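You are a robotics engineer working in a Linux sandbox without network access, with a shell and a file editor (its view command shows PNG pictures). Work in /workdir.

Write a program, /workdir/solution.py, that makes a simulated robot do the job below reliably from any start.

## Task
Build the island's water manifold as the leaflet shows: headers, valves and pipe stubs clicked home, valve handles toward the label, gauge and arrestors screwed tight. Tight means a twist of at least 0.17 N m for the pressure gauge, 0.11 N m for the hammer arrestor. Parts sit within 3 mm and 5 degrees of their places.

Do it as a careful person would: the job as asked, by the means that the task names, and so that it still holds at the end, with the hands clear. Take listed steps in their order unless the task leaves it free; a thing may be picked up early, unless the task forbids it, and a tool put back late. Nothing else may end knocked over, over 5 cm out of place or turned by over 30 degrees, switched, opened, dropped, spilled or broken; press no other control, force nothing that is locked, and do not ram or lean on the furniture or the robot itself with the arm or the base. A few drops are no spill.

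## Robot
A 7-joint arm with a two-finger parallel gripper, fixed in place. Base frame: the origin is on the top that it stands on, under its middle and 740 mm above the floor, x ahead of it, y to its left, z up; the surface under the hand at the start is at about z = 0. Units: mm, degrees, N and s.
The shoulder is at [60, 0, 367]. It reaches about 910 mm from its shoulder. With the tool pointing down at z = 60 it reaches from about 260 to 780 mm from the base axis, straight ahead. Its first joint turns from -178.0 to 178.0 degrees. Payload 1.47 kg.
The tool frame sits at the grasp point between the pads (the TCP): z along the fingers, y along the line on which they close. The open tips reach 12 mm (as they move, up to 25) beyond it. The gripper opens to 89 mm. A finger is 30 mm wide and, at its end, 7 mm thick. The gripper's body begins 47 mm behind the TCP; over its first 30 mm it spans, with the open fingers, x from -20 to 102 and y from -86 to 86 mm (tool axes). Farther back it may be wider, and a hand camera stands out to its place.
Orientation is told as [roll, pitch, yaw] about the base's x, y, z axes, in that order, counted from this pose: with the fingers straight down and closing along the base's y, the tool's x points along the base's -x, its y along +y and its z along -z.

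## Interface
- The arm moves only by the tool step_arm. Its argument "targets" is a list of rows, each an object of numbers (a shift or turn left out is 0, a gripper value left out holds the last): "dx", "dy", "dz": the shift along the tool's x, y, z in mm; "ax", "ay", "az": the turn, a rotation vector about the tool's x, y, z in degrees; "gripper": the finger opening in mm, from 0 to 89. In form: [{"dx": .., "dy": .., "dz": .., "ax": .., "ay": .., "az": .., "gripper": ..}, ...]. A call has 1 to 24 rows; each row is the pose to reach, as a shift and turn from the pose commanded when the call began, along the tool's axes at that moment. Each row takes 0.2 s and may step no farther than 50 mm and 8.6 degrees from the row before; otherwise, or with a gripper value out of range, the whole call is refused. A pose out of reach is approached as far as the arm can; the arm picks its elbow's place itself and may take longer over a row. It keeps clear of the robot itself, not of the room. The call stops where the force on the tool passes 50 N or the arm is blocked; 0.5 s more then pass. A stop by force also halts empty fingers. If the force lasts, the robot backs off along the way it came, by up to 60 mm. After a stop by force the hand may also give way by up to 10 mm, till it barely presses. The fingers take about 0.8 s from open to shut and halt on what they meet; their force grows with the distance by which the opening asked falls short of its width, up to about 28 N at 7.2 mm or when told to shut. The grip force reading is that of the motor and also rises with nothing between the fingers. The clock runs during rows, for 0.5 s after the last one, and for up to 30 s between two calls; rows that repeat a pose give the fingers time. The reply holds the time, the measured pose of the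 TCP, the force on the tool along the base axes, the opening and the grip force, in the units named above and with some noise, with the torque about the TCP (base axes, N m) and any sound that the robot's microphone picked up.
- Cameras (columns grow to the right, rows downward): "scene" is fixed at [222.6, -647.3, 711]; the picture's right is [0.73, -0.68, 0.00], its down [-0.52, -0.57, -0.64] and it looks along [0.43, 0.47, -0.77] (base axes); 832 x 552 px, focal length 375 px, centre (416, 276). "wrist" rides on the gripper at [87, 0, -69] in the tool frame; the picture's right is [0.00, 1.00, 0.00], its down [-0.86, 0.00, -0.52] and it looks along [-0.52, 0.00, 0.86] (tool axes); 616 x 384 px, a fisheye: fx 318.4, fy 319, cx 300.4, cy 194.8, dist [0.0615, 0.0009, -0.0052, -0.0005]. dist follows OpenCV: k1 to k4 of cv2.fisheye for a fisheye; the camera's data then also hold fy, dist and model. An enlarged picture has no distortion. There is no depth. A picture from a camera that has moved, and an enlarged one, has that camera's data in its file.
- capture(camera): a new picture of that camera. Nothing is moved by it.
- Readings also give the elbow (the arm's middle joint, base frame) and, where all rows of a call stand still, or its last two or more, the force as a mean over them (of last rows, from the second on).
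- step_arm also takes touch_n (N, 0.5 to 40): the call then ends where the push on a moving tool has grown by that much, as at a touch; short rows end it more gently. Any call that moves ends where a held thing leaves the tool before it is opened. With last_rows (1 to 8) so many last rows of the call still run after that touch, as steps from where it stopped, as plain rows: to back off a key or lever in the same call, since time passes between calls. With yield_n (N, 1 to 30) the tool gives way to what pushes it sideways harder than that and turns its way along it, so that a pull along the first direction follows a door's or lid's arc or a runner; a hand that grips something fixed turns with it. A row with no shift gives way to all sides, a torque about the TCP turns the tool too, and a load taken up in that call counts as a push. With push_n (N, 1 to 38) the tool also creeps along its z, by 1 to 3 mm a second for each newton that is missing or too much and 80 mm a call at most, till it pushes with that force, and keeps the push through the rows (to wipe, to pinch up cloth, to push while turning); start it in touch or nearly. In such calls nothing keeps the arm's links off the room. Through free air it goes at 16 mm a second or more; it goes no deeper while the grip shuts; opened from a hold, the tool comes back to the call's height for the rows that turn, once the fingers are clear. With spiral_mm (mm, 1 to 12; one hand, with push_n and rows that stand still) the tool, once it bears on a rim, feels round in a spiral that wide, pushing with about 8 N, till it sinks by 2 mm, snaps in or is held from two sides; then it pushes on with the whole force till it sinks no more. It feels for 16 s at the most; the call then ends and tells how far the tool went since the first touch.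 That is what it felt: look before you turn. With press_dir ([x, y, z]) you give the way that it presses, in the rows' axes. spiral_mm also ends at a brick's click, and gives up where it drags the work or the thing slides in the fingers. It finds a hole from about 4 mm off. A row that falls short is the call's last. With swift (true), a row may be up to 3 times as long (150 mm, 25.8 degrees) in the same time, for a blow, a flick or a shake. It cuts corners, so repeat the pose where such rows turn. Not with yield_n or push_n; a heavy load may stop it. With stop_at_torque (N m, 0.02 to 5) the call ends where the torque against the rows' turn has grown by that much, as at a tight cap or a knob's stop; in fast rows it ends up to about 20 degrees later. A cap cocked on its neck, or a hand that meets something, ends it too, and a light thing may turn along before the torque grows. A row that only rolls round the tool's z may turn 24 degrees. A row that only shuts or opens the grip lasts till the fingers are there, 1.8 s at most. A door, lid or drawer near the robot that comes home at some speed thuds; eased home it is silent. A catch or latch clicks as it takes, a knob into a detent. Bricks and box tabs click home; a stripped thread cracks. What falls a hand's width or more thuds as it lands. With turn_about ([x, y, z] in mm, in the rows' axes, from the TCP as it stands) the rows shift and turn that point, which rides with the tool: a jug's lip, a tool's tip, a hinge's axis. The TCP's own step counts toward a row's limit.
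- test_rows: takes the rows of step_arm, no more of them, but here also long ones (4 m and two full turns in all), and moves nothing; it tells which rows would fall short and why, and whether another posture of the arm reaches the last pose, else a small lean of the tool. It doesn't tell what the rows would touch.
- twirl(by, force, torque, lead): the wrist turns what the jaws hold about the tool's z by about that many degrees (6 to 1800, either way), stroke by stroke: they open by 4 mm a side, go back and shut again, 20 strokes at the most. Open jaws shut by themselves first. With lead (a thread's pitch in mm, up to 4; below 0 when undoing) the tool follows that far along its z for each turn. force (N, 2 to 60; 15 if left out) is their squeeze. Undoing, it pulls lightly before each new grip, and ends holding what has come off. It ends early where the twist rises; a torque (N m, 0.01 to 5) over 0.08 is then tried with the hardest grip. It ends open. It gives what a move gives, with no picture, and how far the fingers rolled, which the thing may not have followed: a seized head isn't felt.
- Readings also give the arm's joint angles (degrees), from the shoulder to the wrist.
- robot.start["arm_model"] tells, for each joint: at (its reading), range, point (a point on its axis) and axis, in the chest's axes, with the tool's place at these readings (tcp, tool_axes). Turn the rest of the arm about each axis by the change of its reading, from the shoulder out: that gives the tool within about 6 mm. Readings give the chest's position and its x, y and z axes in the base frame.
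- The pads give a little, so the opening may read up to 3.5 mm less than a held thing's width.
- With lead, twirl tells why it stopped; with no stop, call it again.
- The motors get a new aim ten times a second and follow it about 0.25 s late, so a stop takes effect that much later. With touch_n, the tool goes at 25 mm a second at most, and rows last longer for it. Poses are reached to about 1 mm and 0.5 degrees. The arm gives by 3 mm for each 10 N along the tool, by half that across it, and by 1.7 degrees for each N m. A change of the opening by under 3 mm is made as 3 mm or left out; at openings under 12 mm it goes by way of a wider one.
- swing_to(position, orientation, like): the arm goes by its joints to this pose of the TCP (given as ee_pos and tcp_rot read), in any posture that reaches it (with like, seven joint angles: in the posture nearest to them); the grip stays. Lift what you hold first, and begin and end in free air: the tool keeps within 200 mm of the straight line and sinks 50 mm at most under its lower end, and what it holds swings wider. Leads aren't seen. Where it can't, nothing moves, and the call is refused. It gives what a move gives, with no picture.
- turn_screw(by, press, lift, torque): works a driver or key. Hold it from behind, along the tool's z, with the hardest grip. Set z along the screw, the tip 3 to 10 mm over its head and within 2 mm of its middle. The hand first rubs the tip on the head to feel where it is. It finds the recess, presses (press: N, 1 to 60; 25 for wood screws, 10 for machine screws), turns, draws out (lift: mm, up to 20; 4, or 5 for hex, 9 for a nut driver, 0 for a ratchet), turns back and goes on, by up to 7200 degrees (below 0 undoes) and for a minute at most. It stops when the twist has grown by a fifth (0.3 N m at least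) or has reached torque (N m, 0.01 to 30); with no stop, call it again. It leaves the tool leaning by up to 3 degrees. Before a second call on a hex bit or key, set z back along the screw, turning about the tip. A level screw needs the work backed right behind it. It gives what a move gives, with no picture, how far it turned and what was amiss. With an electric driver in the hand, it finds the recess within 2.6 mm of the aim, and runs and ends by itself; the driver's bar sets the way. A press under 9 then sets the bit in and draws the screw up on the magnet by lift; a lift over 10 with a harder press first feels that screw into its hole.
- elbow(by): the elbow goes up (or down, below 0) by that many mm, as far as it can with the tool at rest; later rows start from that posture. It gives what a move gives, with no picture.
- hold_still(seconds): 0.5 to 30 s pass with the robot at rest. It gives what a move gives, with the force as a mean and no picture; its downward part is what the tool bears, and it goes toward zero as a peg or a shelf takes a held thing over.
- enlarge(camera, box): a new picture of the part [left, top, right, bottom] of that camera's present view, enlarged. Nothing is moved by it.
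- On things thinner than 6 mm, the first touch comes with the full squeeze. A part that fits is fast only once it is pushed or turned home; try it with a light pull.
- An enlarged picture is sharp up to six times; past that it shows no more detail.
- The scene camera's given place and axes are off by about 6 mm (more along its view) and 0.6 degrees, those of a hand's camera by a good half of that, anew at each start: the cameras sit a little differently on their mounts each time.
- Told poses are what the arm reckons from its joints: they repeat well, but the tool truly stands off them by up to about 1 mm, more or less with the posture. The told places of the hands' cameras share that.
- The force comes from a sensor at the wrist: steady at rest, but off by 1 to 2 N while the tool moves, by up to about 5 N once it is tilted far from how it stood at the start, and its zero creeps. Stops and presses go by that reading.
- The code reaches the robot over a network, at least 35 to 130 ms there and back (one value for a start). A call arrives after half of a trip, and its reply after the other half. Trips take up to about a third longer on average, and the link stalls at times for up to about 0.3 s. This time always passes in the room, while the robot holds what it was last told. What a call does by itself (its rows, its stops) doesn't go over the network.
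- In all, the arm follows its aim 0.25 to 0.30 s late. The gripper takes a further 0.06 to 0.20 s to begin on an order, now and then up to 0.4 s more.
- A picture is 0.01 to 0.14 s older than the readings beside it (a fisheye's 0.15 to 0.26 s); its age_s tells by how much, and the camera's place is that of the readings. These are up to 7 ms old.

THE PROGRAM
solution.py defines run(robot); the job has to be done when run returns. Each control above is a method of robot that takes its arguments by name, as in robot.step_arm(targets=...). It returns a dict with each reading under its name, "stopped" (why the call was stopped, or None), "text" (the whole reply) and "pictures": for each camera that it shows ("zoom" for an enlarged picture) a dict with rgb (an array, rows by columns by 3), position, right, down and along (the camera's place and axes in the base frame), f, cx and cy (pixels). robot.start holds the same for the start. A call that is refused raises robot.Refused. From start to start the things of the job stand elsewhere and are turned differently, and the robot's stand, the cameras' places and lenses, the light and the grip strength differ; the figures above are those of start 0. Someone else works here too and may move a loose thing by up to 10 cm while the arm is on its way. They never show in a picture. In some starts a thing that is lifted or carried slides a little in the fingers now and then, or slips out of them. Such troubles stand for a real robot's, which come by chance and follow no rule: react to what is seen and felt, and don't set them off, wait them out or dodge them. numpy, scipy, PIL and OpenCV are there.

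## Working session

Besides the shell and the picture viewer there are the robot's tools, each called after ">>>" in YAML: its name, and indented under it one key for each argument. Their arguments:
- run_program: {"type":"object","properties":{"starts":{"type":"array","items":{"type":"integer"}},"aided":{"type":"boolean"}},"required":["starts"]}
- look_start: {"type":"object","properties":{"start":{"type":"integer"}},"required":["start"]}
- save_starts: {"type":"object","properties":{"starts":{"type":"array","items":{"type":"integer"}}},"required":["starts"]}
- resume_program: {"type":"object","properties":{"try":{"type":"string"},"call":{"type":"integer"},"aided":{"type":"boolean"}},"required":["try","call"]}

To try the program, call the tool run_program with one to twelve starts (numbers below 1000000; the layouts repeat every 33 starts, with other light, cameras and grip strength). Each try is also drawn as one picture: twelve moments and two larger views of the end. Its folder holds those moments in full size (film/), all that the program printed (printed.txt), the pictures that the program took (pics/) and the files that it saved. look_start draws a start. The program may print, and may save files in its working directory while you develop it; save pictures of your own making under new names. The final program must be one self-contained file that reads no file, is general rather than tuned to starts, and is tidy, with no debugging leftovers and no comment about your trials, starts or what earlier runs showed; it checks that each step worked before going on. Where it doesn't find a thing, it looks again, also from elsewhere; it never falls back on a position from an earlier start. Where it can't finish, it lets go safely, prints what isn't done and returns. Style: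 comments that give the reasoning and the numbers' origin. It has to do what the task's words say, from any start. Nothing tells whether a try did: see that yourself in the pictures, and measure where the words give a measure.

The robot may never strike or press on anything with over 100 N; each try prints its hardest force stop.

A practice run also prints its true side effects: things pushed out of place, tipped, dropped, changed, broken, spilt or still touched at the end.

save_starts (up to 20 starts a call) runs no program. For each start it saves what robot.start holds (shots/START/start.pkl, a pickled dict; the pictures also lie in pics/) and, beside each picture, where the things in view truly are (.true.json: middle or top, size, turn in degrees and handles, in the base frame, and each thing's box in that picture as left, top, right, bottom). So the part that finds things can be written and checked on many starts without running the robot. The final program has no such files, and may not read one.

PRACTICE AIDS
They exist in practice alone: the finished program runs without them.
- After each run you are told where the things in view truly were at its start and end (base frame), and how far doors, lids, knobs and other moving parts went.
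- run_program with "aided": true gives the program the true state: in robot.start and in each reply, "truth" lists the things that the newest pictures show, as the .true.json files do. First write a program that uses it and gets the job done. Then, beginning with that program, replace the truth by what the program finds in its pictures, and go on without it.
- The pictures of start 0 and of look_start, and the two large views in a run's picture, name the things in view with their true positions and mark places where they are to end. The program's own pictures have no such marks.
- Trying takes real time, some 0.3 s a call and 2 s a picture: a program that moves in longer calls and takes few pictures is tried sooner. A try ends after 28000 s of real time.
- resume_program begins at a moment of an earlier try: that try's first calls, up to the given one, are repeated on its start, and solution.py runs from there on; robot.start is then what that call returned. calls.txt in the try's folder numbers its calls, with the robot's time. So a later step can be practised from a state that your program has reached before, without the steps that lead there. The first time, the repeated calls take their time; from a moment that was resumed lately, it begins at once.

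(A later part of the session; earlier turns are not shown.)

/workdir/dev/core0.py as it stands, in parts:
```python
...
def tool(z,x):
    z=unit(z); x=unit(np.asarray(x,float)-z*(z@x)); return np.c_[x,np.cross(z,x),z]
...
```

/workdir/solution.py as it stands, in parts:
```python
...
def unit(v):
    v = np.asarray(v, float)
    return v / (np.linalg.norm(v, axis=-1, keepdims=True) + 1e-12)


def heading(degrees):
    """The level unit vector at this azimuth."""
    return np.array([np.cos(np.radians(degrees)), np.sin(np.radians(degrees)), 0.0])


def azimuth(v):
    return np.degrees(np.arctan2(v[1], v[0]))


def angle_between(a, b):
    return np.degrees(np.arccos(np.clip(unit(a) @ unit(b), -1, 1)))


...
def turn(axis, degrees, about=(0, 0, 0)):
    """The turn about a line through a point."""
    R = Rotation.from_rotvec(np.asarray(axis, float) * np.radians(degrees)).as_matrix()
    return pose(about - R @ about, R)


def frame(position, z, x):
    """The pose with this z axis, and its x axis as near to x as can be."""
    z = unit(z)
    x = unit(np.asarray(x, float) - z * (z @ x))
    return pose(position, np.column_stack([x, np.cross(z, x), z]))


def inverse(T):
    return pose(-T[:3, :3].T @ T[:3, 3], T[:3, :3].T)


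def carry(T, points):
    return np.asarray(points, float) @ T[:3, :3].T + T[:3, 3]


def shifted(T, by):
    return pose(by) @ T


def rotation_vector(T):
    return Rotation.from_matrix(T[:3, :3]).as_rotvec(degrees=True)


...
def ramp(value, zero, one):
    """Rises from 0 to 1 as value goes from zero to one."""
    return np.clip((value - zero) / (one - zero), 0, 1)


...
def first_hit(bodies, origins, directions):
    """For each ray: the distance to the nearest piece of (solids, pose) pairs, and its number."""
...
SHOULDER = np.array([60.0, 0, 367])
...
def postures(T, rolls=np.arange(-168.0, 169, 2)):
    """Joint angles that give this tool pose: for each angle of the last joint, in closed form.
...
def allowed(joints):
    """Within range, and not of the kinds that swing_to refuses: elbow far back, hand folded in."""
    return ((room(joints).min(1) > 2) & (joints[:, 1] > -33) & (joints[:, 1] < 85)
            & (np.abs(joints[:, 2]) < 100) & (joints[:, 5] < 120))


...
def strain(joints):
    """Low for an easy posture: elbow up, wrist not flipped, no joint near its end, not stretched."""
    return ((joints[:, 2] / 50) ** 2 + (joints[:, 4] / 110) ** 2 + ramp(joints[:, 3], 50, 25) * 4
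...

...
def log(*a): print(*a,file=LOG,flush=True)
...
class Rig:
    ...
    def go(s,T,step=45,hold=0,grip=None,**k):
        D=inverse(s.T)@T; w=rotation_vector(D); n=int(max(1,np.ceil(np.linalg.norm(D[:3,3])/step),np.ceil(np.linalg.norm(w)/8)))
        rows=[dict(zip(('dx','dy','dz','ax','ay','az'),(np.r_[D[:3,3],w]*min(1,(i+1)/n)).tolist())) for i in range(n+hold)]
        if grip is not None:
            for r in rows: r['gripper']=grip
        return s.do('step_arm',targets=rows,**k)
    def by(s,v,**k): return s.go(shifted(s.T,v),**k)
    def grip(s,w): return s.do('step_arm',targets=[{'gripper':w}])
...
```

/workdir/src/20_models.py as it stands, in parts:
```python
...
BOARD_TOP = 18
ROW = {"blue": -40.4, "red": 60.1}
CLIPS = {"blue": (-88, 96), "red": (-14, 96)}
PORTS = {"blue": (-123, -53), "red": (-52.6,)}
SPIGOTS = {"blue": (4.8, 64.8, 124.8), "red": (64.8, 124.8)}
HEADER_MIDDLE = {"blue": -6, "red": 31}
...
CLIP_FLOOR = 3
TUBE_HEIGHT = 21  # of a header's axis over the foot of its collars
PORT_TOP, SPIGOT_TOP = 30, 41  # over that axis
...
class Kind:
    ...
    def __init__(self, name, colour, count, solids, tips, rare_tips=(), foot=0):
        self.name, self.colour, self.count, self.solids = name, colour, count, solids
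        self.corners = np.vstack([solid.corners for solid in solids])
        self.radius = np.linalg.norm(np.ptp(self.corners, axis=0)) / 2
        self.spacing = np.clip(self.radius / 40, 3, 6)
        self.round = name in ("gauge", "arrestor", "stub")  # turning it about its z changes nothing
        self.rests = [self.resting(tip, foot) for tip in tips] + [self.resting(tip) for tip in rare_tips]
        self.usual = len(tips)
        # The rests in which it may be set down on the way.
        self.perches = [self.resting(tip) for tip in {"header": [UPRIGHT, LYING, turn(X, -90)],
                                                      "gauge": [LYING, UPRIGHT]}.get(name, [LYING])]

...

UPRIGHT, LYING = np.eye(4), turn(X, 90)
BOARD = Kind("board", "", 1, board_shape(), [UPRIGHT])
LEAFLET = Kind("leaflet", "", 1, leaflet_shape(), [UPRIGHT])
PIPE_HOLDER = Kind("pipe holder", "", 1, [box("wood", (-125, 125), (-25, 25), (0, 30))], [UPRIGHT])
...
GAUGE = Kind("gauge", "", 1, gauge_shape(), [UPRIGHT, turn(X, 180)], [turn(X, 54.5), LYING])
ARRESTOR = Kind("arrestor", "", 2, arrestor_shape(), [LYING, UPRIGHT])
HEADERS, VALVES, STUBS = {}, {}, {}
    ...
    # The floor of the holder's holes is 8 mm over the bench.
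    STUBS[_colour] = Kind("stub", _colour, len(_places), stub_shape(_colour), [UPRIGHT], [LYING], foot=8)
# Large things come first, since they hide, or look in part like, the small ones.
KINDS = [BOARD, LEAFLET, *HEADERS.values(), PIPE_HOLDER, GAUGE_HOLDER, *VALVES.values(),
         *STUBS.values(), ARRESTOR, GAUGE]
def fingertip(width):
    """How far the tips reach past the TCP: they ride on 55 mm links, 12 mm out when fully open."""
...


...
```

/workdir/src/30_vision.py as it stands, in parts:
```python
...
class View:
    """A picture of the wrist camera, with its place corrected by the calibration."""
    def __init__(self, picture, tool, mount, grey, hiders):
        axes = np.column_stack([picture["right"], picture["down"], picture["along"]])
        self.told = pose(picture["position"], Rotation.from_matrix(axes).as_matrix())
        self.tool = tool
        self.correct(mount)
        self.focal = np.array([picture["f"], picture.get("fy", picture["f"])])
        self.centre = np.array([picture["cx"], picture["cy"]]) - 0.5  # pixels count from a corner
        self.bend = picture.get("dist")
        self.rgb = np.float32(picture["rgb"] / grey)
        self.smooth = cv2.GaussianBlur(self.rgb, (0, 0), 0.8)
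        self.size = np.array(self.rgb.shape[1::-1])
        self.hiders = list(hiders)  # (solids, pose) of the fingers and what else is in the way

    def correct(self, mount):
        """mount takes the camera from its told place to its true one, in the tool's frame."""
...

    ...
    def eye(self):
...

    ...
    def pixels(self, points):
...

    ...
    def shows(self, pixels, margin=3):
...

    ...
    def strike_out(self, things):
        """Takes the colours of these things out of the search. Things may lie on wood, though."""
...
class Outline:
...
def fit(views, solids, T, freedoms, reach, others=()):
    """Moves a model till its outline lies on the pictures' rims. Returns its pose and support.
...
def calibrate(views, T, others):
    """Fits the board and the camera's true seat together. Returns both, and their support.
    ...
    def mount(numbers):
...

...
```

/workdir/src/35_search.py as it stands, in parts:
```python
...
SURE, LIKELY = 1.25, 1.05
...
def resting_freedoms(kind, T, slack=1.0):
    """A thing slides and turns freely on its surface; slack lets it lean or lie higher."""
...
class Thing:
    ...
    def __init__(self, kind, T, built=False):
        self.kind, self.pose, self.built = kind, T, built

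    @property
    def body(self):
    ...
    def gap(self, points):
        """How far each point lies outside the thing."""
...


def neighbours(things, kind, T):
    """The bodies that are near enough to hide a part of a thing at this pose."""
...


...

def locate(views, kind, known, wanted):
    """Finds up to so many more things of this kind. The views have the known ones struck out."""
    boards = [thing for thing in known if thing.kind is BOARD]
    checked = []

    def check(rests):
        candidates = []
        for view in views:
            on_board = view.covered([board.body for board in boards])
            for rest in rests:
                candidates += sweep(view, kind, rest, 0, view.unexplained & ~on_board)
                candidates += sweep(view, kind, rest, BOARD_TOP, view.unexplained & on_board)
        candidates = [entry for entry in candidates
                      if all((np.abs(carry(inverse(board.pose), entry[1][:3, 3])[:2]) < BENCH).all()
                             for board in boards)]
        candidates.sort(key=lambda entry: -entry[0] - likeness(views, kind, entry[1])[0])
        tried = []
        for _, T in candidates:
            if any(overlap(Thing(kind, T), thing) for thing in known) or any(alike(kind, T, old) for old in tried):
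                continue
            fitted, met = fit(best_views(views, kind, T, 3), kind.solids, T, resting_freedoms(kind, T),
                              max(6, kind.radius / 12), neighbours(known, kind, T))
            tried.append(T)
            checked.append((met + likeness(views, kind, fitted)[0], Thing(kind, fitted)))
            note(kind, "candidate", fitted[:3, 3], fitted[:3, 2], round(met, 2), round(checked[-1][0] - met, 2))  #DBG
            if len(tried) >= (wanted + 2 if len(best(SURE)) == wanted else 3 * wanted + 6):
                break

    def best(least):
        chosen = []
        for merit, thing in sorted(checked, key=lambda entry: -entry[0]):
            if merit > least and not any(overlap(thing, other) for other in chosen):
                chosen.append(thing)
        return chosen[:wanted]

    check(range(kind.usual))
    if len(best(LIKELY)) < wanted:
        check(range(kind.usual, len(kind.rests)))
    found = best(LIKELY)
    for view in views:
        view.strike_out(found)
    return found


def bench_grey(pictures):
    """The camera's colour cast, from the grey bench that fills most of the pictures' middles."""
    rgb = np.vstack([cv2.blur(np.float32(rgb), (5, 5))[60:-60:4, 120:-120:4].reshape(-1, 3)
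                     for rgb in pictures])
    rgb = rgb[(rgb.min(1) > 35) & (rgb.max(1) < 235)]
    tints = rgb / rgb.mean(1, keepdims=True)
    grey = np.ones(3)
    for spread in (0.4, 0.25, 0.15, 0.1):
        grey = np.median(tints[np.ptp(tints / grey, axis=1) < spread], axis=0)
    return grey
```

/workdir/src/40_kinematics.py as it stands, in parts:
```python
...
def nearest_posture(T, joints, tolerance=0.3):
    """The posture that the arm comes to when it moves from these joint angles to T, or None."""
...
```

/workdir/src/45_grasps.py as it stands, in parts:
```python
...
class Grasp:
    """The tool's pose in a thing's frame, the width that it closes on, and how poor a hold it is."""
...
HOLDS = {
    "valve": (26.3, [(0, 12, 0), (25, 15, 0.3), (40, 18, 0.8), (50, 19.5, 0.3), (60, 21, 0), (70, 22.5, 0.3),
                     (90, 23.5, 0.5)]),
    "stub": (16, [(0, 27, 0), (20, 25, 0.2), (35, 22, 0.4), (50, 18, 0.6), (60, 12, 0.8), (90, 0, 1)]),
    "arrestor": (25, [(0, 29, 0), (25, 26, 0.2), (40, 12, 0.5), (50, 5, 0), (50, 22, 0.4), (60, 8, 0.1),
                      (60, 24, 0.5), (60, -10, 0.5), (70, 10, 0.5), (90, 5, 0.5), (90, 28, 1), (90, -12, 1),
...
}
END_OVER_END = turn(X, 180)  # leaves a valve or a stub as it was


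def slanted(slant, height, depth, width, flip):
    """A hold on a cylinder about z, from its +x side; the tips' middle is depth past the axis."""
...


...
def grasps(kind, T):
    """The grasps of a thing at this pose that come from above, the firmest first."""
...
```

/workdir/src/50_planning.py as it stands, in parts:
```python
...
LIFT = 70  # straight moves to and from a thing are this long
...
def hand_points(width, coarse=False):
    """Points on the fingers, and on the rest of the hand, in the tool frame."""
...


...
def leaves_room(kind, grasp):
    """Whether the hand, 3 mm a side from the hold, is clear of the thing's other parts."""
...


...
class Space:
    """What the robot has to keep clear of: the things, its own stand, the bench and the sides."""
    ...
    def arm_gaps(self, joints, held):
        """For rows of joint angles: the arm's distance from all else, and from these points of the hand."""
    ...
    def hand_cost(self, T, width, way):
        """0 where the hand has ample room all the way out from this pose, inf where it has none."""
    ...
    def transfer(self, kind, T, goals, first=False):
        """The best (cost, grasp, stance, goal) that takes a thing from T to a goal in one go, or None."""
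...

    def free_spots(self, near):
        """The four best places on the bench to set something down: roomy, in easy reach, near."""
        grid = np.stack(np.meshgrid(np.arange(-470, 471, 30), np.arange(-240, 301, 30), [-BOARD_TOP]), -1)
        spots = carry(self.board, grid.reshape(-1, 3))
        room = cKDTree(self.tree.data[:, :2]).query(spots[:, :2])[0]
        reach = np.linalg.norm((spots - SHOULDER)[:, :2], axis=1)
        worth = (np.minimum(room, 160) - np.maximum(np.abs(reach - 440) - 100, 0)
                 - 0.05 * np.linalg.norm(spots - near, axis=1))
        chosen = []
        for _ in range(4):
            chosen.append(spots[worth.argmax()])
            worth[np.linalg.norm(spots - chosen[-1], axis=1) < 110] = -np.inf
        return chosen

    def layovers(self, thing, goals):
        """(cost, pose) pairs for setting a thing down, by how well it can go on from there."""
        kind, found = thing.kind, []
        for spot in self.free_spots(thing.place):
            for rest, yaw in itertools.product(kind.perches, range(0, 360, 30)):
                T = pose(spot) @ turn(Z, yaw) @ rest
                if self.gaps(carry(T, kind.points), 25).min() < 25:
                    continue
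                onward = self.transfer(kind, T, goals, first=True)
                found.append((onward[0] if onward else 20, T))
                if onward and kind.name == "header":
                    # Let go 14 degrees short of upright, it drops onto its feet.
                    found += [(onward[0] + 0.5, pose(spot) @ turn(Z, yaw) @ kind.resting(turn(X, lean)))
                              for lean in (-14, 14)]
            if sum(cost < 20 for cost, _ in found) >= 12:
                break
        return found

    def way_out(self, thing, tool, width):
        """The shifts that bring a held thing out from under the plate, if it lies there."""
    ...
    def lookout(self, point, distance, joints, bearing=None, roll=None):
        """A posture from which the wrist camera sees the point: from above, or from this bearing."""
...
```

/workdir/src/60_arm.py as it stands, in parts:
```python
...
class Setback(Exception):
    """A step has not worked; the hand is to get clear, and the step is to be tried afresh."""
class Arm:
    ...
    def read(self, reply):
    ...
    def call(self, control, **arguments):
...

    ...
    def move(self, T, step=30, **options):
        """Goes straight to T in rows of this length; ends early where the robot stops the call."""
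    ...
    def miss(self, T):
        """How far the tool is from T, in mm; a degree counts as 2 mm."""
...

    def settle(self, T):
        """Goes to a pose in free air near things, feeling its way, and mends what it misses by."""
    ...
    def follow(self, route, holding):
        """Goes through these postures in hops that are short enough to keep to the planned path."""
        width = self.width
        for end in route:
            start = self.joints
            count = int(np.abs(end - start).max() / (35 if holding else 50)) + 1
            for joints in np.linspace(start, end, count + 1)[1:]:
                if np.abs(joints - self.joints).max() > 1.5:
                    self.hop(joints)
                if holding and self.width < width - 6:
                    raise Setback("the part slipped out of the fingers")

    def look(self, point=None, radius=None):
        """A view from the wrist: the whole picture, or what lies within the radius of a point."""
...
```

View /tmp/a.png

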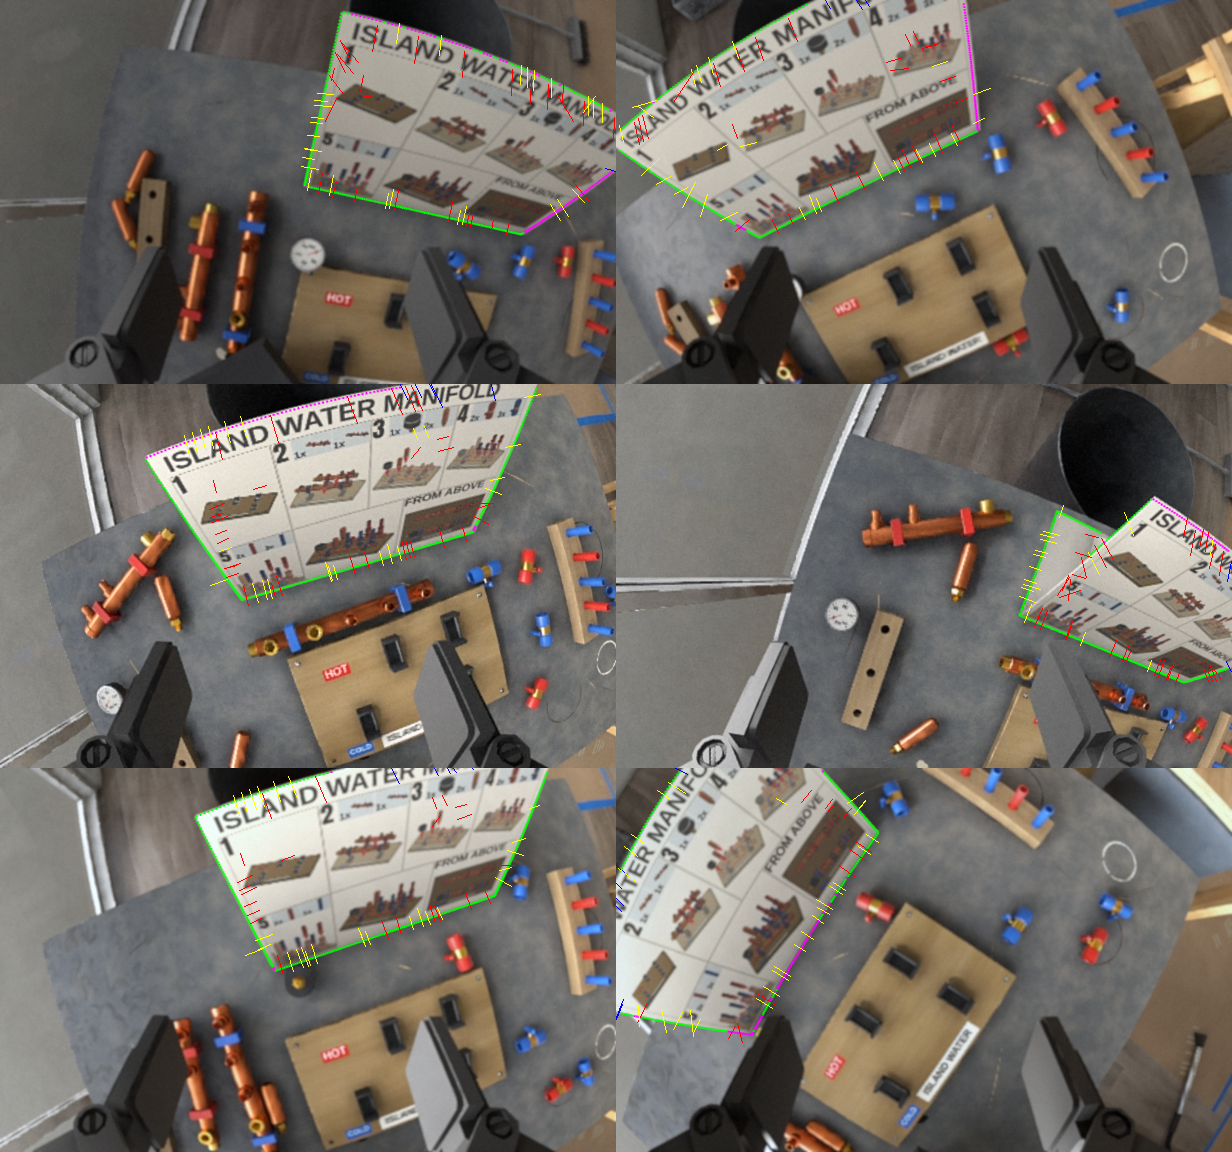

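```bash
cd /workdir; python3 - <<'E'
p='/workdir/src/35_search.py'
s=open(p).read()
s=s.replace('''        candidates = []
        for view in views:
            on_board''','''        candidates = []
        if kind is LEAFLET and boards:
            # It is too large and too printed for the sweep to be sure of; it faces the work.
            candidates = [(1, boards[0].pose @ pose((x, y, -BOARD_TOP)) @ turn(Z, yaw)) for x, y, yaw in
                          itertools.product(range(-120, 121, 20), range(150, 311, 20), range(-20, 21, 4))]
        for view in views:
            on_board''')
s=s.replace('''    check(range(kind.usual))
    if len(best(LIKELY)) < wanted:
        check(range(kind.usual, len(kind.rests)))
    found = best(LIKELY)''','''    check(range(kind.usual))
    if len(best(LIKELY)) < wanted and len(kind.rests) > kind.usual:
        check(range(kind.usual, len(kind.rests)))
    found = best(least)''')
s=s.replace('def locate(views, kind, known, wanted):','def locate(views, kind, known, wanted, least=LIKELY):')
s=s.replace('''def bench_grey(''','''def in_view(view, thing, others):
    """The share of a thing that a view takes in, with nothing else in front of it."""
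    points = thing.points[::len(thing.kind.points) // 80]
    depths = np.linalg.norm(points - view.eye, axis=1)
    nearer = first_hit(others + view.hiders, view.eye, unit(points - view.eye))[0] < depths - 2
    return (view.shows(view.pixels(points)) & ~nearer).mean()


def at_rest(kind, T, level):
    """The pose nearest to T in which the thing rests on a surface at this height."""
    def unlike(rest):
        tipped = abs(rest[2, 2] - T[2, 2]) if kind.round else angle_between(rest[2, :3], T[2, :3]) / 57
        return tipped + abs(level + rest[2, 3] - T[2, 3]) / 100

    if kind.name in ("valve", "stub") and min(kind.rests, key=lambda rest: -rest[2, :3] @ T[2, :3])[2, :3] @ T[2, :3] < 0.3:
        T = T @ END_OVER_END
    rest = min(kind.rests, key=unlike)
    lengthwise = 2 if abs(rest[2, 2]) < 0.9 else 0
    yaw = azimuth(T[:3, lengthwise]) - azimuth(rest[:3, lengthwise])
    return pose((*T[:2, 3], level)) @ turn(Z, yaw) @ rest


def refit(views, thing, others, level):
    """A loose thing's pose and support: resting on this level, unless it clearly leans on something."""
    kind = thing.kind
    T = at_rest(kind, thing.pose, level)
    flat, flat_met = fit(views, kind.solids, T, resting_freedoms(kind, T, 0.5), 7, others)
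    if flat_met > 0.85:
        return flat, flat_met
    tipped, met = fit(views, kind.solids, thing.pose, resting_freedoms(kind, thing.pose, 4), 7, others)
    return (tipped, met) if met > flat_met + 0.1 else (flat, flat_met)


def bench_grey(''')
open(p,'w').write(s)
p='/workdir/src/30_vision.py'
s=open(p).read()
s=s.replace('''        self.tool = tool
        self.correct(mount)''','''        self.picture, self.tool = picture, tool
        self.correct(mount)''')
open(p,'w').write(s)
p='/workdir/src/45_grasps.py'
s=open(p).read()
s=s.replace('END_OVER_END = turn(X, 180)  # leaves a valve or a stub as it was\n','')
open(p,'w').write(s)
p='/workdir/src/20_models.py'
s=open(p).read()
s=s.replace('UPRIGHT, LYING = np.eye(4), turn(X, 90)\n','UPRIGHT, LYING = np.eye(4), turn(X, 90)\nEND_OVER_END = turn(X, 180)  # leaves a valve or a stub as it was\n')
s=s.replace('[UPRIGHT], [LYING], foot=8)','[UPRIGHT],\n                          [LYING, UPRIGHT], foot=8)')
s=s.replace('''"gauge": [LYING, UPRIGHT]}.get(name, [LYING])]''','''"gauge": [LYING, UPRIGHT], "stub": [UPRIGHT, LYING]}.get(name, tips[:1])]''')
open(p,'w').write(s)
p='/workdir/src/50_planning.py'
s=open(p).read()
s=s.replace('''    def free_spots(''','''    def stroke(self, T, width, wanted):
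        """For turning what the tool holds at T about z: (start pose, posture above it, angle) or None.

        The angle has the sign of the wanted one, and is as much of it as the hand has room for.
        """
        opening = round(width + 10)
        turned = {spin: T @ turn(Z, spin) for spin in range(0, 360, 15)}
        costs = {spin: self.hand_cost(turned[spin], opening, Z) for spin in turned}
        body = hand_points(opening, True)[1]
        best = None
        for first, count in itertools.product(turned, (10, 8, 6, 4, 2, 1)):
            angle = np.sign(wanted) * min(15 * count, abs(wanted))
            cost = (max(costs[(first + 15 * k * int(np.sign(wanted))) % 360] for k in range(count + 1))
                    + (min(abs(wanted), 150) - abs(angle)) / 40)
            if 15 * count > abs(wanted) + 29 or cost >= (best[0] if best else np.inf):
                continue
            options = postures(turned[first])
            ends = [options + np.eye(7)[6] * angle * share for share in (0, 0.5, 1)]
            if len(options):
                gaps = np.min([self.arm_gaps(joints, body) for joints in ends], axis=0)
                efforts = np.where(allowed(ends[-1]) & (gaps > 5), cost + 2 * ramp(gaps, 30, 5) ** 2
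                                   + np.maximum(strain(ends[0]), strain(ends[-1])), np.inf)
                above = nearest_posture(shifted(turned[first], Z * 45), options[efforts.argmin()])
                if above is not None and efforts.min() < (best[0] if best else np.inf):
                    best = (efforts.min(), turned[first], above, angle)
        return best and best[1:]

    def free_spots(''')
open(p,'w').write(s)
E
cat > src/05_debug.py <<'E'
import numpy as np, pickle, time, traceback  #DBG
_LOG = {}  #DBG
np.set_printoptions(precision=1, suppress=True, linewidth=200)  #DBG
def note(*a, to="log.txt"):  #DBG
    if to not in _LOG: _LOG[to] = open(to, "w")  #DBG
    print(*[f"{x:.2f}" if isinstance(x, float) else str(x) for x in a], file=_LOG[to], flush=True)  #DBG
_N = [0]  #DBG
def trace(arm, control, k, r):  #DBG
    if "truth" in r and r["truth"]: _LOG["truth"] = r["truth"]  #DBG
    o = {a: b for a, b in k.items() if a not in ("targets", "position", "orientation", "like", "seconds", "press_dir")}  #DBG
    x = {a: str(b)[:110] for a, b in r.items() if b and (a in ("stopped", "heard") or a.startswith("out of"))}  #DBG
    note(r["t"], control, len(k.get("targets", "")) or "", o or "", arm.tool[:3, 3], "F", arm.force, "M", (arm.torque * 100).round(), "w", arm.width, "q", arm.joints.round().astype(int), x or "", to="trace.txt")  #DBG
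    if x: note("   !", r["t"], control, o or "", x)  #DBG
    if "spiral_mm" in k: note("   spiral:", r["text"][:300].replace("\n", " | "))  #DBG
    _N[0] = r["t"]  #DBG
def off(A, B):  #DBG
    return f"d={B[:3, 3] - A[:3, 3]} r={rotation_vector(B @ inverse(A))}"  #DBG
E
cat > src/70_bench.py <<'E'

# ---------------------------------------------------------------------------------------------
# Keeping track of the things on the bench, and moving them
# ---------------------------------------------------------------------------------------------

CONFIRMED = 0.5  # the share of its outline that has to show where a thing is thought to be
OVER_ALL = 300  # the leaflet, the tallest thing, is 265 mm high
# Six looks from 520 mm cover the bench; in the board's frame.
SURVEY = [(-400, -110), (-400, 230), (0, 230), (400, 230), (400, -110), (0, 0)]


class Bench:
    """What is known of the bench, and the handling of its parts."""

    def __init__(self, robot):
        self.arm = Arm(robot)
        self.things = []
        self.held, self.hold = None, None  # the part in the fingers, and its pose in the tool's frame
        self.traces = []  # the places at which things were lost from sight

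    @property
    def board(self):
        return self.things[0].pose

    def others(self, thing):
        return [other for other in self.things if other is not thing]

    def space(self, without=None):
        """The obstacles. Till the leaflet has been found, the arm stays above its height."""
        seen = any(thing.kind is LEAFLET for thing in self.things)
        return Space(self.others(without or self.held), 0 if seen else OVER_ALL)

    def missing(self, kind):
        return kind.count - sum(thing.kind is kind for thing in self.things)

    def travel(self, joints):
        load = carry(self.hold, self.held.kind.points[::4]) if self.held else np.zeros((0, 3))
        route = self.space().route(self.arm.joints, joints, self.arm.width, load)
        if route is None:
            raise Setback("no clear way for the arm")
        self.arm.follow(route, self.held is not None)

    def go_and_look(self, point, distance, radius=None, **wishes):
        """A view of a point from above; of all round it, unless a radius is given."""
        if self.arm.width < 85:
            self.arm.grip(89)
        space = self.space()
        for further in (0, 70, 150):
            joints = space.lookout(point, distance + further, self.arm.joints, **wishes)
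            if joints is not None:
                self.travel(joints)
                return self.arm.look(point, radius) if radius else self.arm.look()
        raise Setback("no place to look from")

    # ----- finding things -----

    def survey(self):
        """Finds the board, calibrates the camera on it, and finds all the rest."""
        arm, views = self.arm, []
        for bearing in (0, -35, 35):
            views.append(self.go_and_look(heading(bearing) * 340, 520, roll=bearing - 90))
            views = self.balanced(views)
            self.things = locate(views, BOARD, [], 1)
            if self.things:
                break
        else:
            raise Setback("the board is nowhere to be seen")
        views = self.balanced(views + list(self.views_of_bench(SURVEY[:-1])))
        self.adjust_camera(views)
        for view in views:
            view.strike_out(self.things)
        self.add_missing(views)
        # Only close views from several sides tell the camera's place from its turn.
        along = azimuth(self.board[:3, 0])
        close = [self.go_and_look(self.board[:3, 3], 260, 200, bearing=along + side, roll=along + roll)
                 for side, roll in ((0, 90), (90, 0), (180, 270), (90, 180))]
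        self.adjust_camera(views + close)
        self.review(views + close, self.things)
        self.restock(KINDS)
        note("mount", arm.mount[:3, 3], rotation_vector(arm.mount) * 10, "board", self.board[:3, 3], azimuth(self.board[:3, 0]), "grey", (arm.grey * 100).round())  #DBG
        pickle.dump([(KINDS.index(t.kind), t.pose) for t in self.things], open("things.pkl", "wb"))  #DBG

    def views_of_bench(self, places):
        places = [carry(self.board, (*place, -BOARD_TOP)) for place in places]
        if np.linalg.norm(places[-1] - self.arm.tool[:3, 3]) < np.linalg.norm(places[0] - self.arm.tool[:3, 3]):
            places.reverse()
        for place in places:
            yield self.go_and_look(place, 520, roll=azimuth(place - SHOULDER) - 90)

    def balanced(self, views):
        """The same views with the colour cast that they show taken out."""
        self.arm.grey = bench_grey([view.picture["rgb"] for view in views])
        return [View(view.picture, view.tool, self.arm.mount, self.arm.grey, view.hiders) for view in views]

    def adjust_camera(self, views):
        board = self.things[0]
        others = [thing.body for thing in self.others(board)]
        board.pose, self.arm.mount, met = calibrate(views, board.pose, others)
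        note("calibrated", met, self.arm.mount[:3, 3], rotation_vector(self.arm.mount) * 10, board.place)  #DBG
        board.built = True
        if met < CONFIRMED:
            raise Setback("the board does not show clearly")

    def add_missing(self, views, least=LIKELY):
        for kind in KINDS:
            if self.missing(kind):
                found = locate(views, kind, self.things, self.missing(kind), least)
                note("found", kind, len(found), "of", self.missing(kind), *[t.place.round() for t in found])  #DBG
                self.things += found

    def level(self, thing):
        """The height of what lies under a loose thing: the board or the bench."""
        return BOARD_TOP if (np.abs(carry(inverse(self.board), thing.place)[:2]) < (180, 108)).all() else 0

    def confirm(self, views, thing):
        """Refines a loose thing's pose. False if it should show in the views but doesn't, None if hidden."""
        others = neighbours(self.others(thing), thing.kind, thing.pose)
        shares = [in_view(view, thing, others) for view in views]
        ranked = sorted(zip(shares, views), key=lambda entry: np.linalg.norm(entry[1].eye - thing.place) / (entry[0] + 0.01))
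        useful = [view for share, view in ranked if share > 0.35][:3]
        if not useful:
            return None
        T, met = refit(useful, thing, others, self.level(thing))
        note("  confirm", thing.kind, thing.place, met, max(shares), off(thing.pose, T), to="fits.txt")  #DBG
        if met >= CONFIRMED:
            thing.pose = T
        return True if met >= CONFIRMED else False if max(shares) > 0.6 else None

    def forget(self, thing):
        note("lost sight of", thing.kind, thing.place)  #DBG
        self.things.remove(thing)
        self.traces.append(thing.place * (1, 1, 0))

    def review(self, views, things):
        """Brings these things up to date, and forgets those that are no longer where they were."""
        for thing in [thing for thing in things if not thing.built]:
            if self.confirm(views, thing) is False and thing.kind is not LEAFLET:
                self.forget(thing)

    def restock(self, kinds):
        """Looks for things of these kinds that are missing: where they were lost, then all over."""
        def looks():
            while self.traces:
                place = self.traces.pop()
                yield self.go_and_look(place, 380)
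                yield self.go_and_look(place, 300, bearing=azimuth(place - SHOULDER) + 100)
            yield from self.views_of_bench(SURVEY)

        views, more = [], looks()
        while any(self.missing(kind) for kind in kinds):
            view = next(more, None)
            if view is None:
                # What is left may lie in shadow: take a poorer match, to be checked from close by.
                self.add_missing(views, 0.9)
                break
            self.review([view], [thing for thing in self.things if np.linalg.norm(thing.place - view.eye) < 560])
            view.strike_out(self.things)
            views.append(view)
            self.add_missing(views[-2:])
        self.traces.clear()

    def inspect(self, thing):
        """Looks over a part and its surroundings. Returns the view."""
        view = self.go_and_look(thing.place, 180 + thing.kind.radius)
        self.review([view], [other for other in self.things
                             if np.linalg.norm(other.place - thing.place) < 140 + other.kind.radius + thing.kind.radius])
        if self.traces:
            raise Setback("something is no longer where it was")
        return view

    # ----- taking and setting down -----

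    def pick(self, thing, grasp, stance, overview):
        """Takes a part and lifts it clear."""
        arm, planned = self.arm, thing.pose
        self.travel(stance.joints)
        arm.grip(max(stance.opening, 50))  # the camera looks through between the fingers
        view = arm.look(thing.place, thing.kind.radius + 25)
        if self.confirm([view], thing) is False:
            self.forget(thing)
            raise Setback(f"the {thing.kind} is no longer where it was")
        alone = thing.pose
        if np.linalg.norm(alone[:3, 3] - planned[:3, 3]) < 3:
            self.confirm([view, overview], thing)
        note("  pick", thing.kind, thing.place, "alone", off(planned, alone), "both", off(planned, thing.pose))  #DBG
        # The plan moves with the part over the bench, but keeps its height and its slant.
        lengthwise = 2 if abs(planned[2, 2]) < 0.9 else 0
        yaw = 0 if thing.kind.round and lengthwise == 0 else (
            azimuth(thing.pose[:3, lengthwise]) - azimuth(planned[:3, lengthwise]) + 180) % 360 - 180
        shift = (thing.place - planned[:3, 3]) * (1, 1, 0)
        if np.linalg.norm(shift) > 5 or abs(yaw) > 6:
            raise Setback(f"the {thing.kind} has shifted")
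        thing.pose = pose(shift) @ turn(Z, yaw, planned[:3, 3]) @ planned
        T = thing.pose @ grasp.pose
        exit_shifts = self.space(thing).way_out(thing, T, grasp.width)
        if exit_shifts is None:
            raise Setback(f"the {thing.kind} is stuck under the robot's plate")
        arm.grip(stance.opening)
        arm.settle(shifted(T, stance.way * 32))
        arm.move(T, 2.5, touch_n=5)
        if arm.miss(T) > 3:
            raise Setback(f"the fingers met something on their way to the {thing.kind}")
        aim = carry(inverse(arm.tool), T[:3, 3])
        arm.grip(0)
        note("  gripped", arm.width, "of", grasp.width, "aim", aim, "F", arm.force, "tilt", angle_between(T[:3, 2], -Z), "open", stance.opening)  #DBG
        if not grasp.width - 4 < arm.width < grasp.width + 2:
            arm.grip(stance.opening)
            raise Setback(f"the fingers did not close on the {thing.kind}")
        # Closing has drawn the part into the middle between the fingers.
        self.held, self.hold = thing, pose(aim * (1, 0, 1)) @ inverse(grasp.pose)
        for shift in exit_shifts:
            arm.move(shifted(T, shift), 4, touch_n=15)
        arm.move(shifted(T, sum(exit_shifts[-1:]) + Z * 30), 5, touch_n=20)
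        if arm.stopped:
            raise Setback(f"the {thing.kind} does not come free")
        arm.move(shifted(T, sum(exit_shifts[-1:]) * (1, 1, 0) + stance.way * LIFT) if exit_shifts else shifted(T, stance.way * LIFT), 20)

    def still_held(self):
        if self.arm.width < 9:
            raise Setback("the part slipped out of the fingers")

    def check_hold(self):
        """Measures how the part sits in the fingers, in which it may have slid or tipped."""
        self.still_held()
        arm, kind = self.arm, self.held.kind
        T = arm.tool @ self.hold
        view = arm.look(T[:3, 3], min(kind.radius + 12, 110))
        T = arm.tool @ self.hold
        across, closing, along = arm.tool[:3, :3].T
        pads = carry(arm.tool, Z * (fingertip(arm.width) - 8))
        others = neighbours(self.others(self.held), kind, T)
        best = (0, T)
        for slack, tip in ((1, 0), (3, 0), (3, -12), (3, 12), (3, -25), (3, 25)):
            freedoms = [(across, None, 1.5 * slack), (along, None, 1.5 * slack), (closing, None, 0.3),
                        (closing, pads, 2 * slack), (across, pads, 0.4), (along, pads, 0.4)]
            if not kind.round:
                freedoms.append((T[:3, 0 if kind.name == "header" else 2], T[:3, 3], 2 * slack))
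            fitted, met = fit([view], kind.solids, turn(closing, tip, pads) @ T, freedoms, 4 * slack, others)
            note("  hold", kind, slack, tip, met, "tool d", arm.tool[:3, :3].T @ (fitted - T)[:3, 3], "r", arm.tool[:3, :3].T @ rotation_vector(fitted @ inverse(T)))  #DBG
            best = (met, fitted) if met > best[0] + 0.08 else best
            if best[0] > 0.75:
                break
        if best[0] < 0.4:
            raise Setback(f"the {kind} can't be made out in the fingers")
        self.hold = inverse(arm.tool) @ best[1]

    def bring(self, goals, height):
        """Carries the held part to this height over the best goal. Returns that goal and the stance."""
        width = self.arm.width
        for looked in (False, True):
            self.still_held()
            put = self.space().put(Grasp(inverse(self.hold), round(width), 0), goals, self.arm.joints)
            if put is None:
                raise Setback(f"the {self.held.kind} can't be put there as it is held")
            _, goal, stance = put
            if self.arm.miss(stance.above) > 60 + LIFT * looked:
                self.travel(stance.joints)
                looked = False
            self.arm.settle(shifted(stance.tool, Z * height))
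            if not looked:
                self.check_hold()
            # The goal stays unless the part has slid so far that another is better.
            goals = [(cost - 2 * (T is goal), T) for cost, T in goals]
        return goal, stance

    def let_go(self, stance):
        """Opens the fingers and draws the hand back."""
        self.held.pose = self.arm.tool @ self.hold
        self.held = None
        self.arm.grip(stance.opening)
        self.arm.shift(stance.way * 20, 4, touch_n=12)
        self.arm.shift(stance.way * (LIFT - 20), 15, touch_n=12)

    def set_down(self, goals):
        """Sets the held part down on the bench, gently, at one of these goals."""
        thing = self.held
        goal, stance = self.bring(goals, 35)
        T = goal @ inverse(self.hold)
        self.arm.move(shifted(T, -Z * 0.5), 2, touch_n=4)
        note("  set down", thing.kind, goal[:3, 3], "short by", self.arm.tool[2, 3] - T[2, 3], self.arm.force)  #DBG
        self.let_go(stance)
        thing.pose = at_rest(thing.kind, thing.pose, 0)

    def recover(self):
        """After a setback: frees the hand of what it holds, and gets it clear."""
        arm = self.arm
        if self.held and arm.width < 9:
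            self.held.pose = arm.tool @ self.hold
            self.forget(self.held)
            self.held = None
        if self.held:
            try:
                arm.shift(Z * 40, 5, touch_n=15)
                self.set_down(self.space().layovers(self.held, []))
            except Setback as setback:
                note("  recover:", setback)  #DBG
                if arm.width > 9:
                    arm.shift(-Z * arm.tool[2, 3], 3, touch_n=4)
                    arm.grip(arm.width + 10)
                self.held.pose = arm.tool @ self.hold
                self.forget(self.held)
                self.held = None
        if arm.tool[2, 3] < 200:
            arm.shift(unit(Z - arm.tool[:3, 1] * arm.tool[2, 1]) * min(LIFT, 200 - arm.tool[2, 3]), 6, touch_n=15)
E
cat > src/80_job.py <<'E'

# ---------------------------------------------------------------------------------------------
# The job
# ---------------------------------------------------------------------------------------------

# How far each part goes into its seat, and how much of that way is free of force (measured).
FITS = {"header": (21, 8), "gauge": (8, 8), "arrestor": (8, 8), "valve": (20, 6), "stub": (20, 16)}
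# The twist that counts as tight, and the one aimed at: just short of the thread's end (N m).
TWISTS = {"gauge": (0.17, 0.29), "arrestor": (0.11, 0.19)}
THREAD = 4  # a screwed part sinks by this much
FIRM_PUSH = 38  # push fits take up to about 35 N


class Seat:
    """A place for a part, at an offset in the frame of the thing or the seat that carries it."""

    def __init__(self, kind, base, offset):
        self.kind, self.base, self.offset = kind, base, offset
        self.part, self.done, self.setbacks = None, False, 0

    @property
    def pose(self):
        return (self.base.part.pose if isinstance(self.base, Seat) else self.base.pose) @ self.offset

    @property
    def goals(self):
        """(cost, pose) pairs. A valve swivels when home, so its handle can be turned afterwards."""
        if self.kind.name == "header":
            return [(0, self.pose)]
        ends = (UPRIGHT, END_OVER_END) if self.kind.name in ("valve", "stub") else (UPRIGHT,)
        return [((2 + abs(spin) / 120) * (spin != 0 and self.kind.name == "valve"), self.pose @ turn(Z, spin) @ end)
                for spin in range(-160, 181, 20) for end in ends]


def leaflet_steps(board):
    """The leaflet's steps 2 to 5, each as queues of seats; the queues of a step may take turns.

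    The gauge comes before the arrestor next to it, which would be in the way of the turning
    fingers, and each row is filled away from its arrestor, so that the hand has the open side.
    """
    headers = {colour: Seat(HEADERS[colour], board, pose((HEADER_MIDDLE[colour], y, CLIP_FLOOR + TUBE_HEIGHT)))
               for colour, y in ROW.items()}

    def on(colour, kind, x, height):
        return Seat(kind, headers[colour], pose((x - HEADER_MIDDLE[colour], 0, height)) @ turn(Z, -90))

    def in_port(colour, kind, x):
        return on(colour, kind, x, PORT_TOP - FITS[kind.name][0] - kind.corners[:, 2].min())

    return [[[seat] for seat in headers.values()],
            [[in_port("blue", GAUGE, PORTS["blue"][0]), in_port("blue", ARRESTOR, PORTS["blue"][1])],
             [in_port("red", ARRESTOR, PORTS["red"][0])]],
            [[on(colour, VALVES[colour], x, SPIGOT_TOP + 10) for x in SPIGOTS[colour]] for colour in ROW],
            [[on(colour, STUBS[colour], x, SPIGOT_TOP + 60) for x in SPIGOTS[colour]] for colour in ROW]]


class Job(Bench):
    """The building of the manifold."""

    # ----- getting a part to its seat -----

    def loose(self, kind):
        return [thing for thing in self.things if thing.kind is kind and not thing.built]

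    def easiest(self, seats):
        """The (seat, part) that can be joined most easily; one that needs a layover if none can at once."""
        pairs = [(seat, thing) for seat in seats for thing in self.loose(seat.kind)]
        if not pairs:
            raise Setback(f"no {seats[0].kind} can be found")
        best = (np.inf, pairs[sum(seat.setbacks for seat in seats) % len(pairs)])
        for seat, thing in pairs:
            plan = self.space(thing).transfer(thing.kind, thing.pose, seat.goals)
            cost = plan[0] + 2 * thing.mishaps if plan else np.inf
            best = min(best, (cost, (seat, thing)), key=lambda entry: entry[0])
            if cost < 1.5:
                break
        return best[1]

    def fetch(self, seat, thing):
        """Takes the part, and is True if it can go to its seat. Else it eases the next try."""
        view = self.inspect(thing)
        space = self.space(thing)
        direct = space.transfer(thing.kind, thing.pose, seat.goals)
        note("plan", thing.kind, thing.place, direct and direct[0], "t", _N[0])  #DBG
        if not direct or direct[0] > 5.5:
            layovers = space.layovers(thing, seat.goals)
            plan = space.transfer(thing.kind, thing.pose, layovers)
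            note("  layover", plan and (round(plan[0], 1), plan[3][:3, 3]))  #DBG
            if plan and (not direct or plan[0] + 3 < direct[0]):
                self.pick(thing, plan[1], plan[2], view)
                self.set_down(layovers)
                return False
        if direct:
            self.pick(thing, direct[1], direct[2], view)
            return True
        self.make_room(thing)
        return False

    def make_room(self, thing):
        """Moves away a loose part that keeps the hand from this one."""
        fixed = [other for other in self.others(thing) if other.built or other.kind.name not in FITS]
        space, options = Space(fixed), []
        for grasp in grasps(thing.kind, thing.pose):
            stance = space.stance(thing.pose @ grasp.pose, grasp.width)
            if stance and leaves_room(thing.kind, grasp):
                hand = carry(stance.tool, np.vstack(hand_points(stance.opening)))
                blockers = [other for other in self.others(thing) if other not in fixed
                            and min(other.gap(hand + stance.way * out).min() for out in (0, 30, 60)) < 6]
                options += [(len(blockers) + (grasp.cost + stance.cost) / 4, blockers)] if blockers else []
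        for _, blockers in sorted(options, key=lambda entry: entry[0])[:3]:
            for blocker in blockers:
                self.move_aside(blocker)
                return
        raise Setback(f"the hand can't get at the {thing.kind}")

    def move_aside(self, thing):
        view = self.inspect(thing)
        space = self.space(thing)
        places = space.layovers(thing, [])
        plan = space.transfer(thing.kind, thing.pose, places)
        if not plan:
            raise Setback(f"the {thing.kind} is in the way and can't be moved")
        self.pick(thing, plan[1], plan[2], view)
        self.set_down(places)

    def insert(self, seat):
        """Puts the held part into its seat, pushes it in as far as the grip allows, and lets go."""
        arm, thing = self.arm, self.held
        depth, free = FITS[thing.kind.name]
        goal, stance = self.bring(seat.goals, depth + 14)
        T = goal @ inverse(self.hold)
        arm.settle(shifted(T, Z * (depth + 4)))
        arm.rest()
        unloaded, snaps = arm.force, arm.snaps
        down = (arm.tool[:3, :3].T @ -Z).tolist()

        def height():
            return arm.tool[2, 3] - T[2, 3]

        arm.shift(-Z * (height() - depth + free), 1.2, touch_n=5)
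        note("  insert", thing.kind, "h", height(), "of", depth, "F", arm.force - unloaded, off(T, arm.tool), "tilt", angle_between(T[:3, 2], -Z))  #DBG
        if height() > depth - 4:
            arm.call("step_arm", targets=[{}] * 3, push_n=10, spiral_mm=4, press_dir=down)
            note("  spiralled h", height(), "F", arm.force - unloaded, off(T, arm.tool))  #DBG
            if height() > depth - 4:
                raise Setback(f"the {thing.kind} does not find its way in")
        self.still_held()
        if thing.kind.name not in TWISTS:
            # The arm gives by 0.3 mm/N along the tool and half that across; the grip slips near 28 N.
            give = 0.15 * (1 + T[2, 2] ** 2)
            for push in (12, 20, 27):
                if arm.snaps == snaps or height() > 1.5:
                    arm.shift(-Z * max(0, height() + give * (push - (arm.force - unloaded)[2])), 1.5)
                    note("  push", push, "h", height(), "F", arm.force - unloaded, arm.snaps - snaps)  #DBG
            arm.shift(Z * give * max(0, (arm.force - unloaded)[2] - 3), 2)
        self.let_go(stance)
        # It is in its seat, at whatever turn about its axis it was brought.
        thing.pose, thing.built, thing.clicked = goal, True, arm.snaps > snaps
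        if goal[2, 2] < 0:
            thing.pose = goal @ END_OVER_END
        seat.part = thing

    # ----- making it fast -----

    def press(self, thing, point):
        """Presses on a point of a part with the shut fingertips, which can't slip as a grip does."""
        arm = self.arm
        plan = self.space(thing).stroke(frame(point + Z * fingertip(0), -Z, X), 0, 1)
        if not plan:
            raise Setback(f"no room to press the {thing.kind} home")
        T, joints, _ = plan
        self.travel(joints)
        arm.grip(0)
        arm.settle(shifted(T, Z * 22))
        snaps = arm.snaps
        arm.shift(-Z * 25, 1.5, touch_n=4)
        note("  touch", off(T, arm.tool), arm.force)  #DBG
        arm.call("step_arm", targets=[{}] * 8, push_n=FIRM_PUSH)
        note("  pressed", off(T, arm.tool), arm.force, arm.snaps - snaps)  #DBG
        proud = arm.tool[2, 3] - T[2, 3]
        arm.shift(Z * 55, 10)
        return arm.snaps > snaps or proud < 1

    def grip_for_turning(self, thing, wanted):
        """Brings the open fingers round a built-in part from above. Returns the pose and the stroke."""
        width, holds = HOLDS[thing.kind.name]
        T = frame(thing.place, Z, X) @ slanted(0, holds[0][1], 0, width, 1)
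        plan = self.space(thing).stroke(T, width, wanted)
        if not plan:
            raise Setback(f"no room to turn the {thing.kind}")
        T, joints, angle = plan
        self.travel(joints)
        self.arm.grip(width + 10)
        self.arm.settle(shifted(T, Z * 24))
        self.arm.settle(T)
        note("  turning", thing.kind, angle, self.arm.joints.round())  #DBG
        return T, angle

    def turn_tool(self, angle, step, sink=0.0, **options):
        count = int(abs(angle) / step) + 1
        self.arm.call("step_arm", targets=[{"az": angle * (i + 1) / count, "dz": sink * (i + 1) / count}
                                           for i in range(count)], **options)

    def tighten(self, thing):
        """Screws a part in by strokes till the wrist feels the twist that is aimed at."""
        arm = self.arm
        needed, aim = TWISTS[thing.kind.name]
        width = HOLDS[thing.kind.name][0]
        T, span = self.grip_for_turning(thing, 150)
        total, held_back, careful = 0, 0, 0
        # The thread takes three turns; twice that many mean that it has not caught.
        while total < 2200:
            arm.rest()
            unloaded, zero = arm.force, arm.torque[2]
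            arm.grip(0)
            if abs(arm.width - width) > 4:
                arm.grip(width + 10)
                raise Setback(f"the {thing.kind} is not between the fingers")
            start, turned, twist = arm.tool, 0, 0
            while turned < span - 4 and twist < aim:
                before = turned
                if careful:
                    self.turn_tool(3, 3.1)
                else:
                    self.turn_tool(span - turned, 12, 1.2 * (turned == 0), stop_at_torque=0.9 * needed + 0.02)
                turned = (rotation_vector(inverse(start) @ arm.tool)[2] + 30) % 360 - 30
                twist = arm.torque[2] - zero
                # A stop by torque comes late and backs off, so the end is felt for in small steps.
                careful = 8 if arm.stopped or twist > 0.6 * needed else max(0, careful - 1)
                held_back += twist > 1.3 * needed
                note("  stroke", round(total + turned), twist, "F", arm.force - unloaded, "z", arm.tool[2, 3] - T[2, 3])  #DBG
                if "blocked" in str(arm.stopped) or held_back > 12 or turned < before - 30:
                    break
            total += max(turned, 20)
            if twist >= aim or held_back > 12:
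                self.turn_tool(-1.7 * twist, 3)  # the arm is wound up by 1.7 degrees per N m
                arm.grip(width + 10)
                arm.shift(Z * 45, 8, touch_n=12)
                thing.pose = shifted(thing.pose, -Z * THREAD)
                return
            # A tool that turns off the part's axis is pushed aside, by 6.7 N for each mm.
            swing = (turn(-Z, turned) - np.eye(4))[:2, :2]
            if turned > 50:
                offset = np.linalg.solve(swing, (arm.force - unloaded)[:2] / 6.7)
                T = shifted(T, np.r_[np.clip(-0.6 * offset, -1, 1), 0])
            arm.grip(width + 10)
            self.turn_tool(-turned, 23)
            arm.move(T)
        arm.shift(Z * 45, 8, touch_n=12)
        raise Setback(f"the {thing.kind} turns without getting tight")

    def measure(self, thing):
        """Looks at a built-in part from close by. Returns its pose as seen, or None if it isn't there."""
        kind, T = thing.kind, thing.pose
        others = neighbours(self.others(thing), kind, T)
        freedoms = [(X, None, 2), (Y, None, 2), (Z, None, 2), (X, T[:3, 3], 1), (Y, T[:3, 3], 1),
                    (Z, T[:3, 3], 8 if kind.name == "valve" else 0.3)]
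        views = []
        for side in (0, 120, 240):
            bearing = azimuth(T[:3, 0]) + side + (90 if kind.name == "header" else 20)
            views.append(self.go_and_look(thing.place, 150 + kind.radius / 2, kind.radius + 15, bearing=bearing))
            fitted, met = fit(views, kind.solids, T, freedoms, 6, others)
            note("  measure", kind, len(views), met, off(T, fitted))  #DBG
            if met > CONFIRMED and len(views) > (kind.name == "header"):
                return fitted
        return None

    def aim_handle(self, seat, seen):
        """Turns a valve on its spigot till its handle points to the label."""
        arm, thing = self.arm, seat.part
        for _ in range(6):
            spin = (azimuth(seen[:3, 0]) - azimuth(seat.pose[:3, 0]) + 180) % 360 - 180
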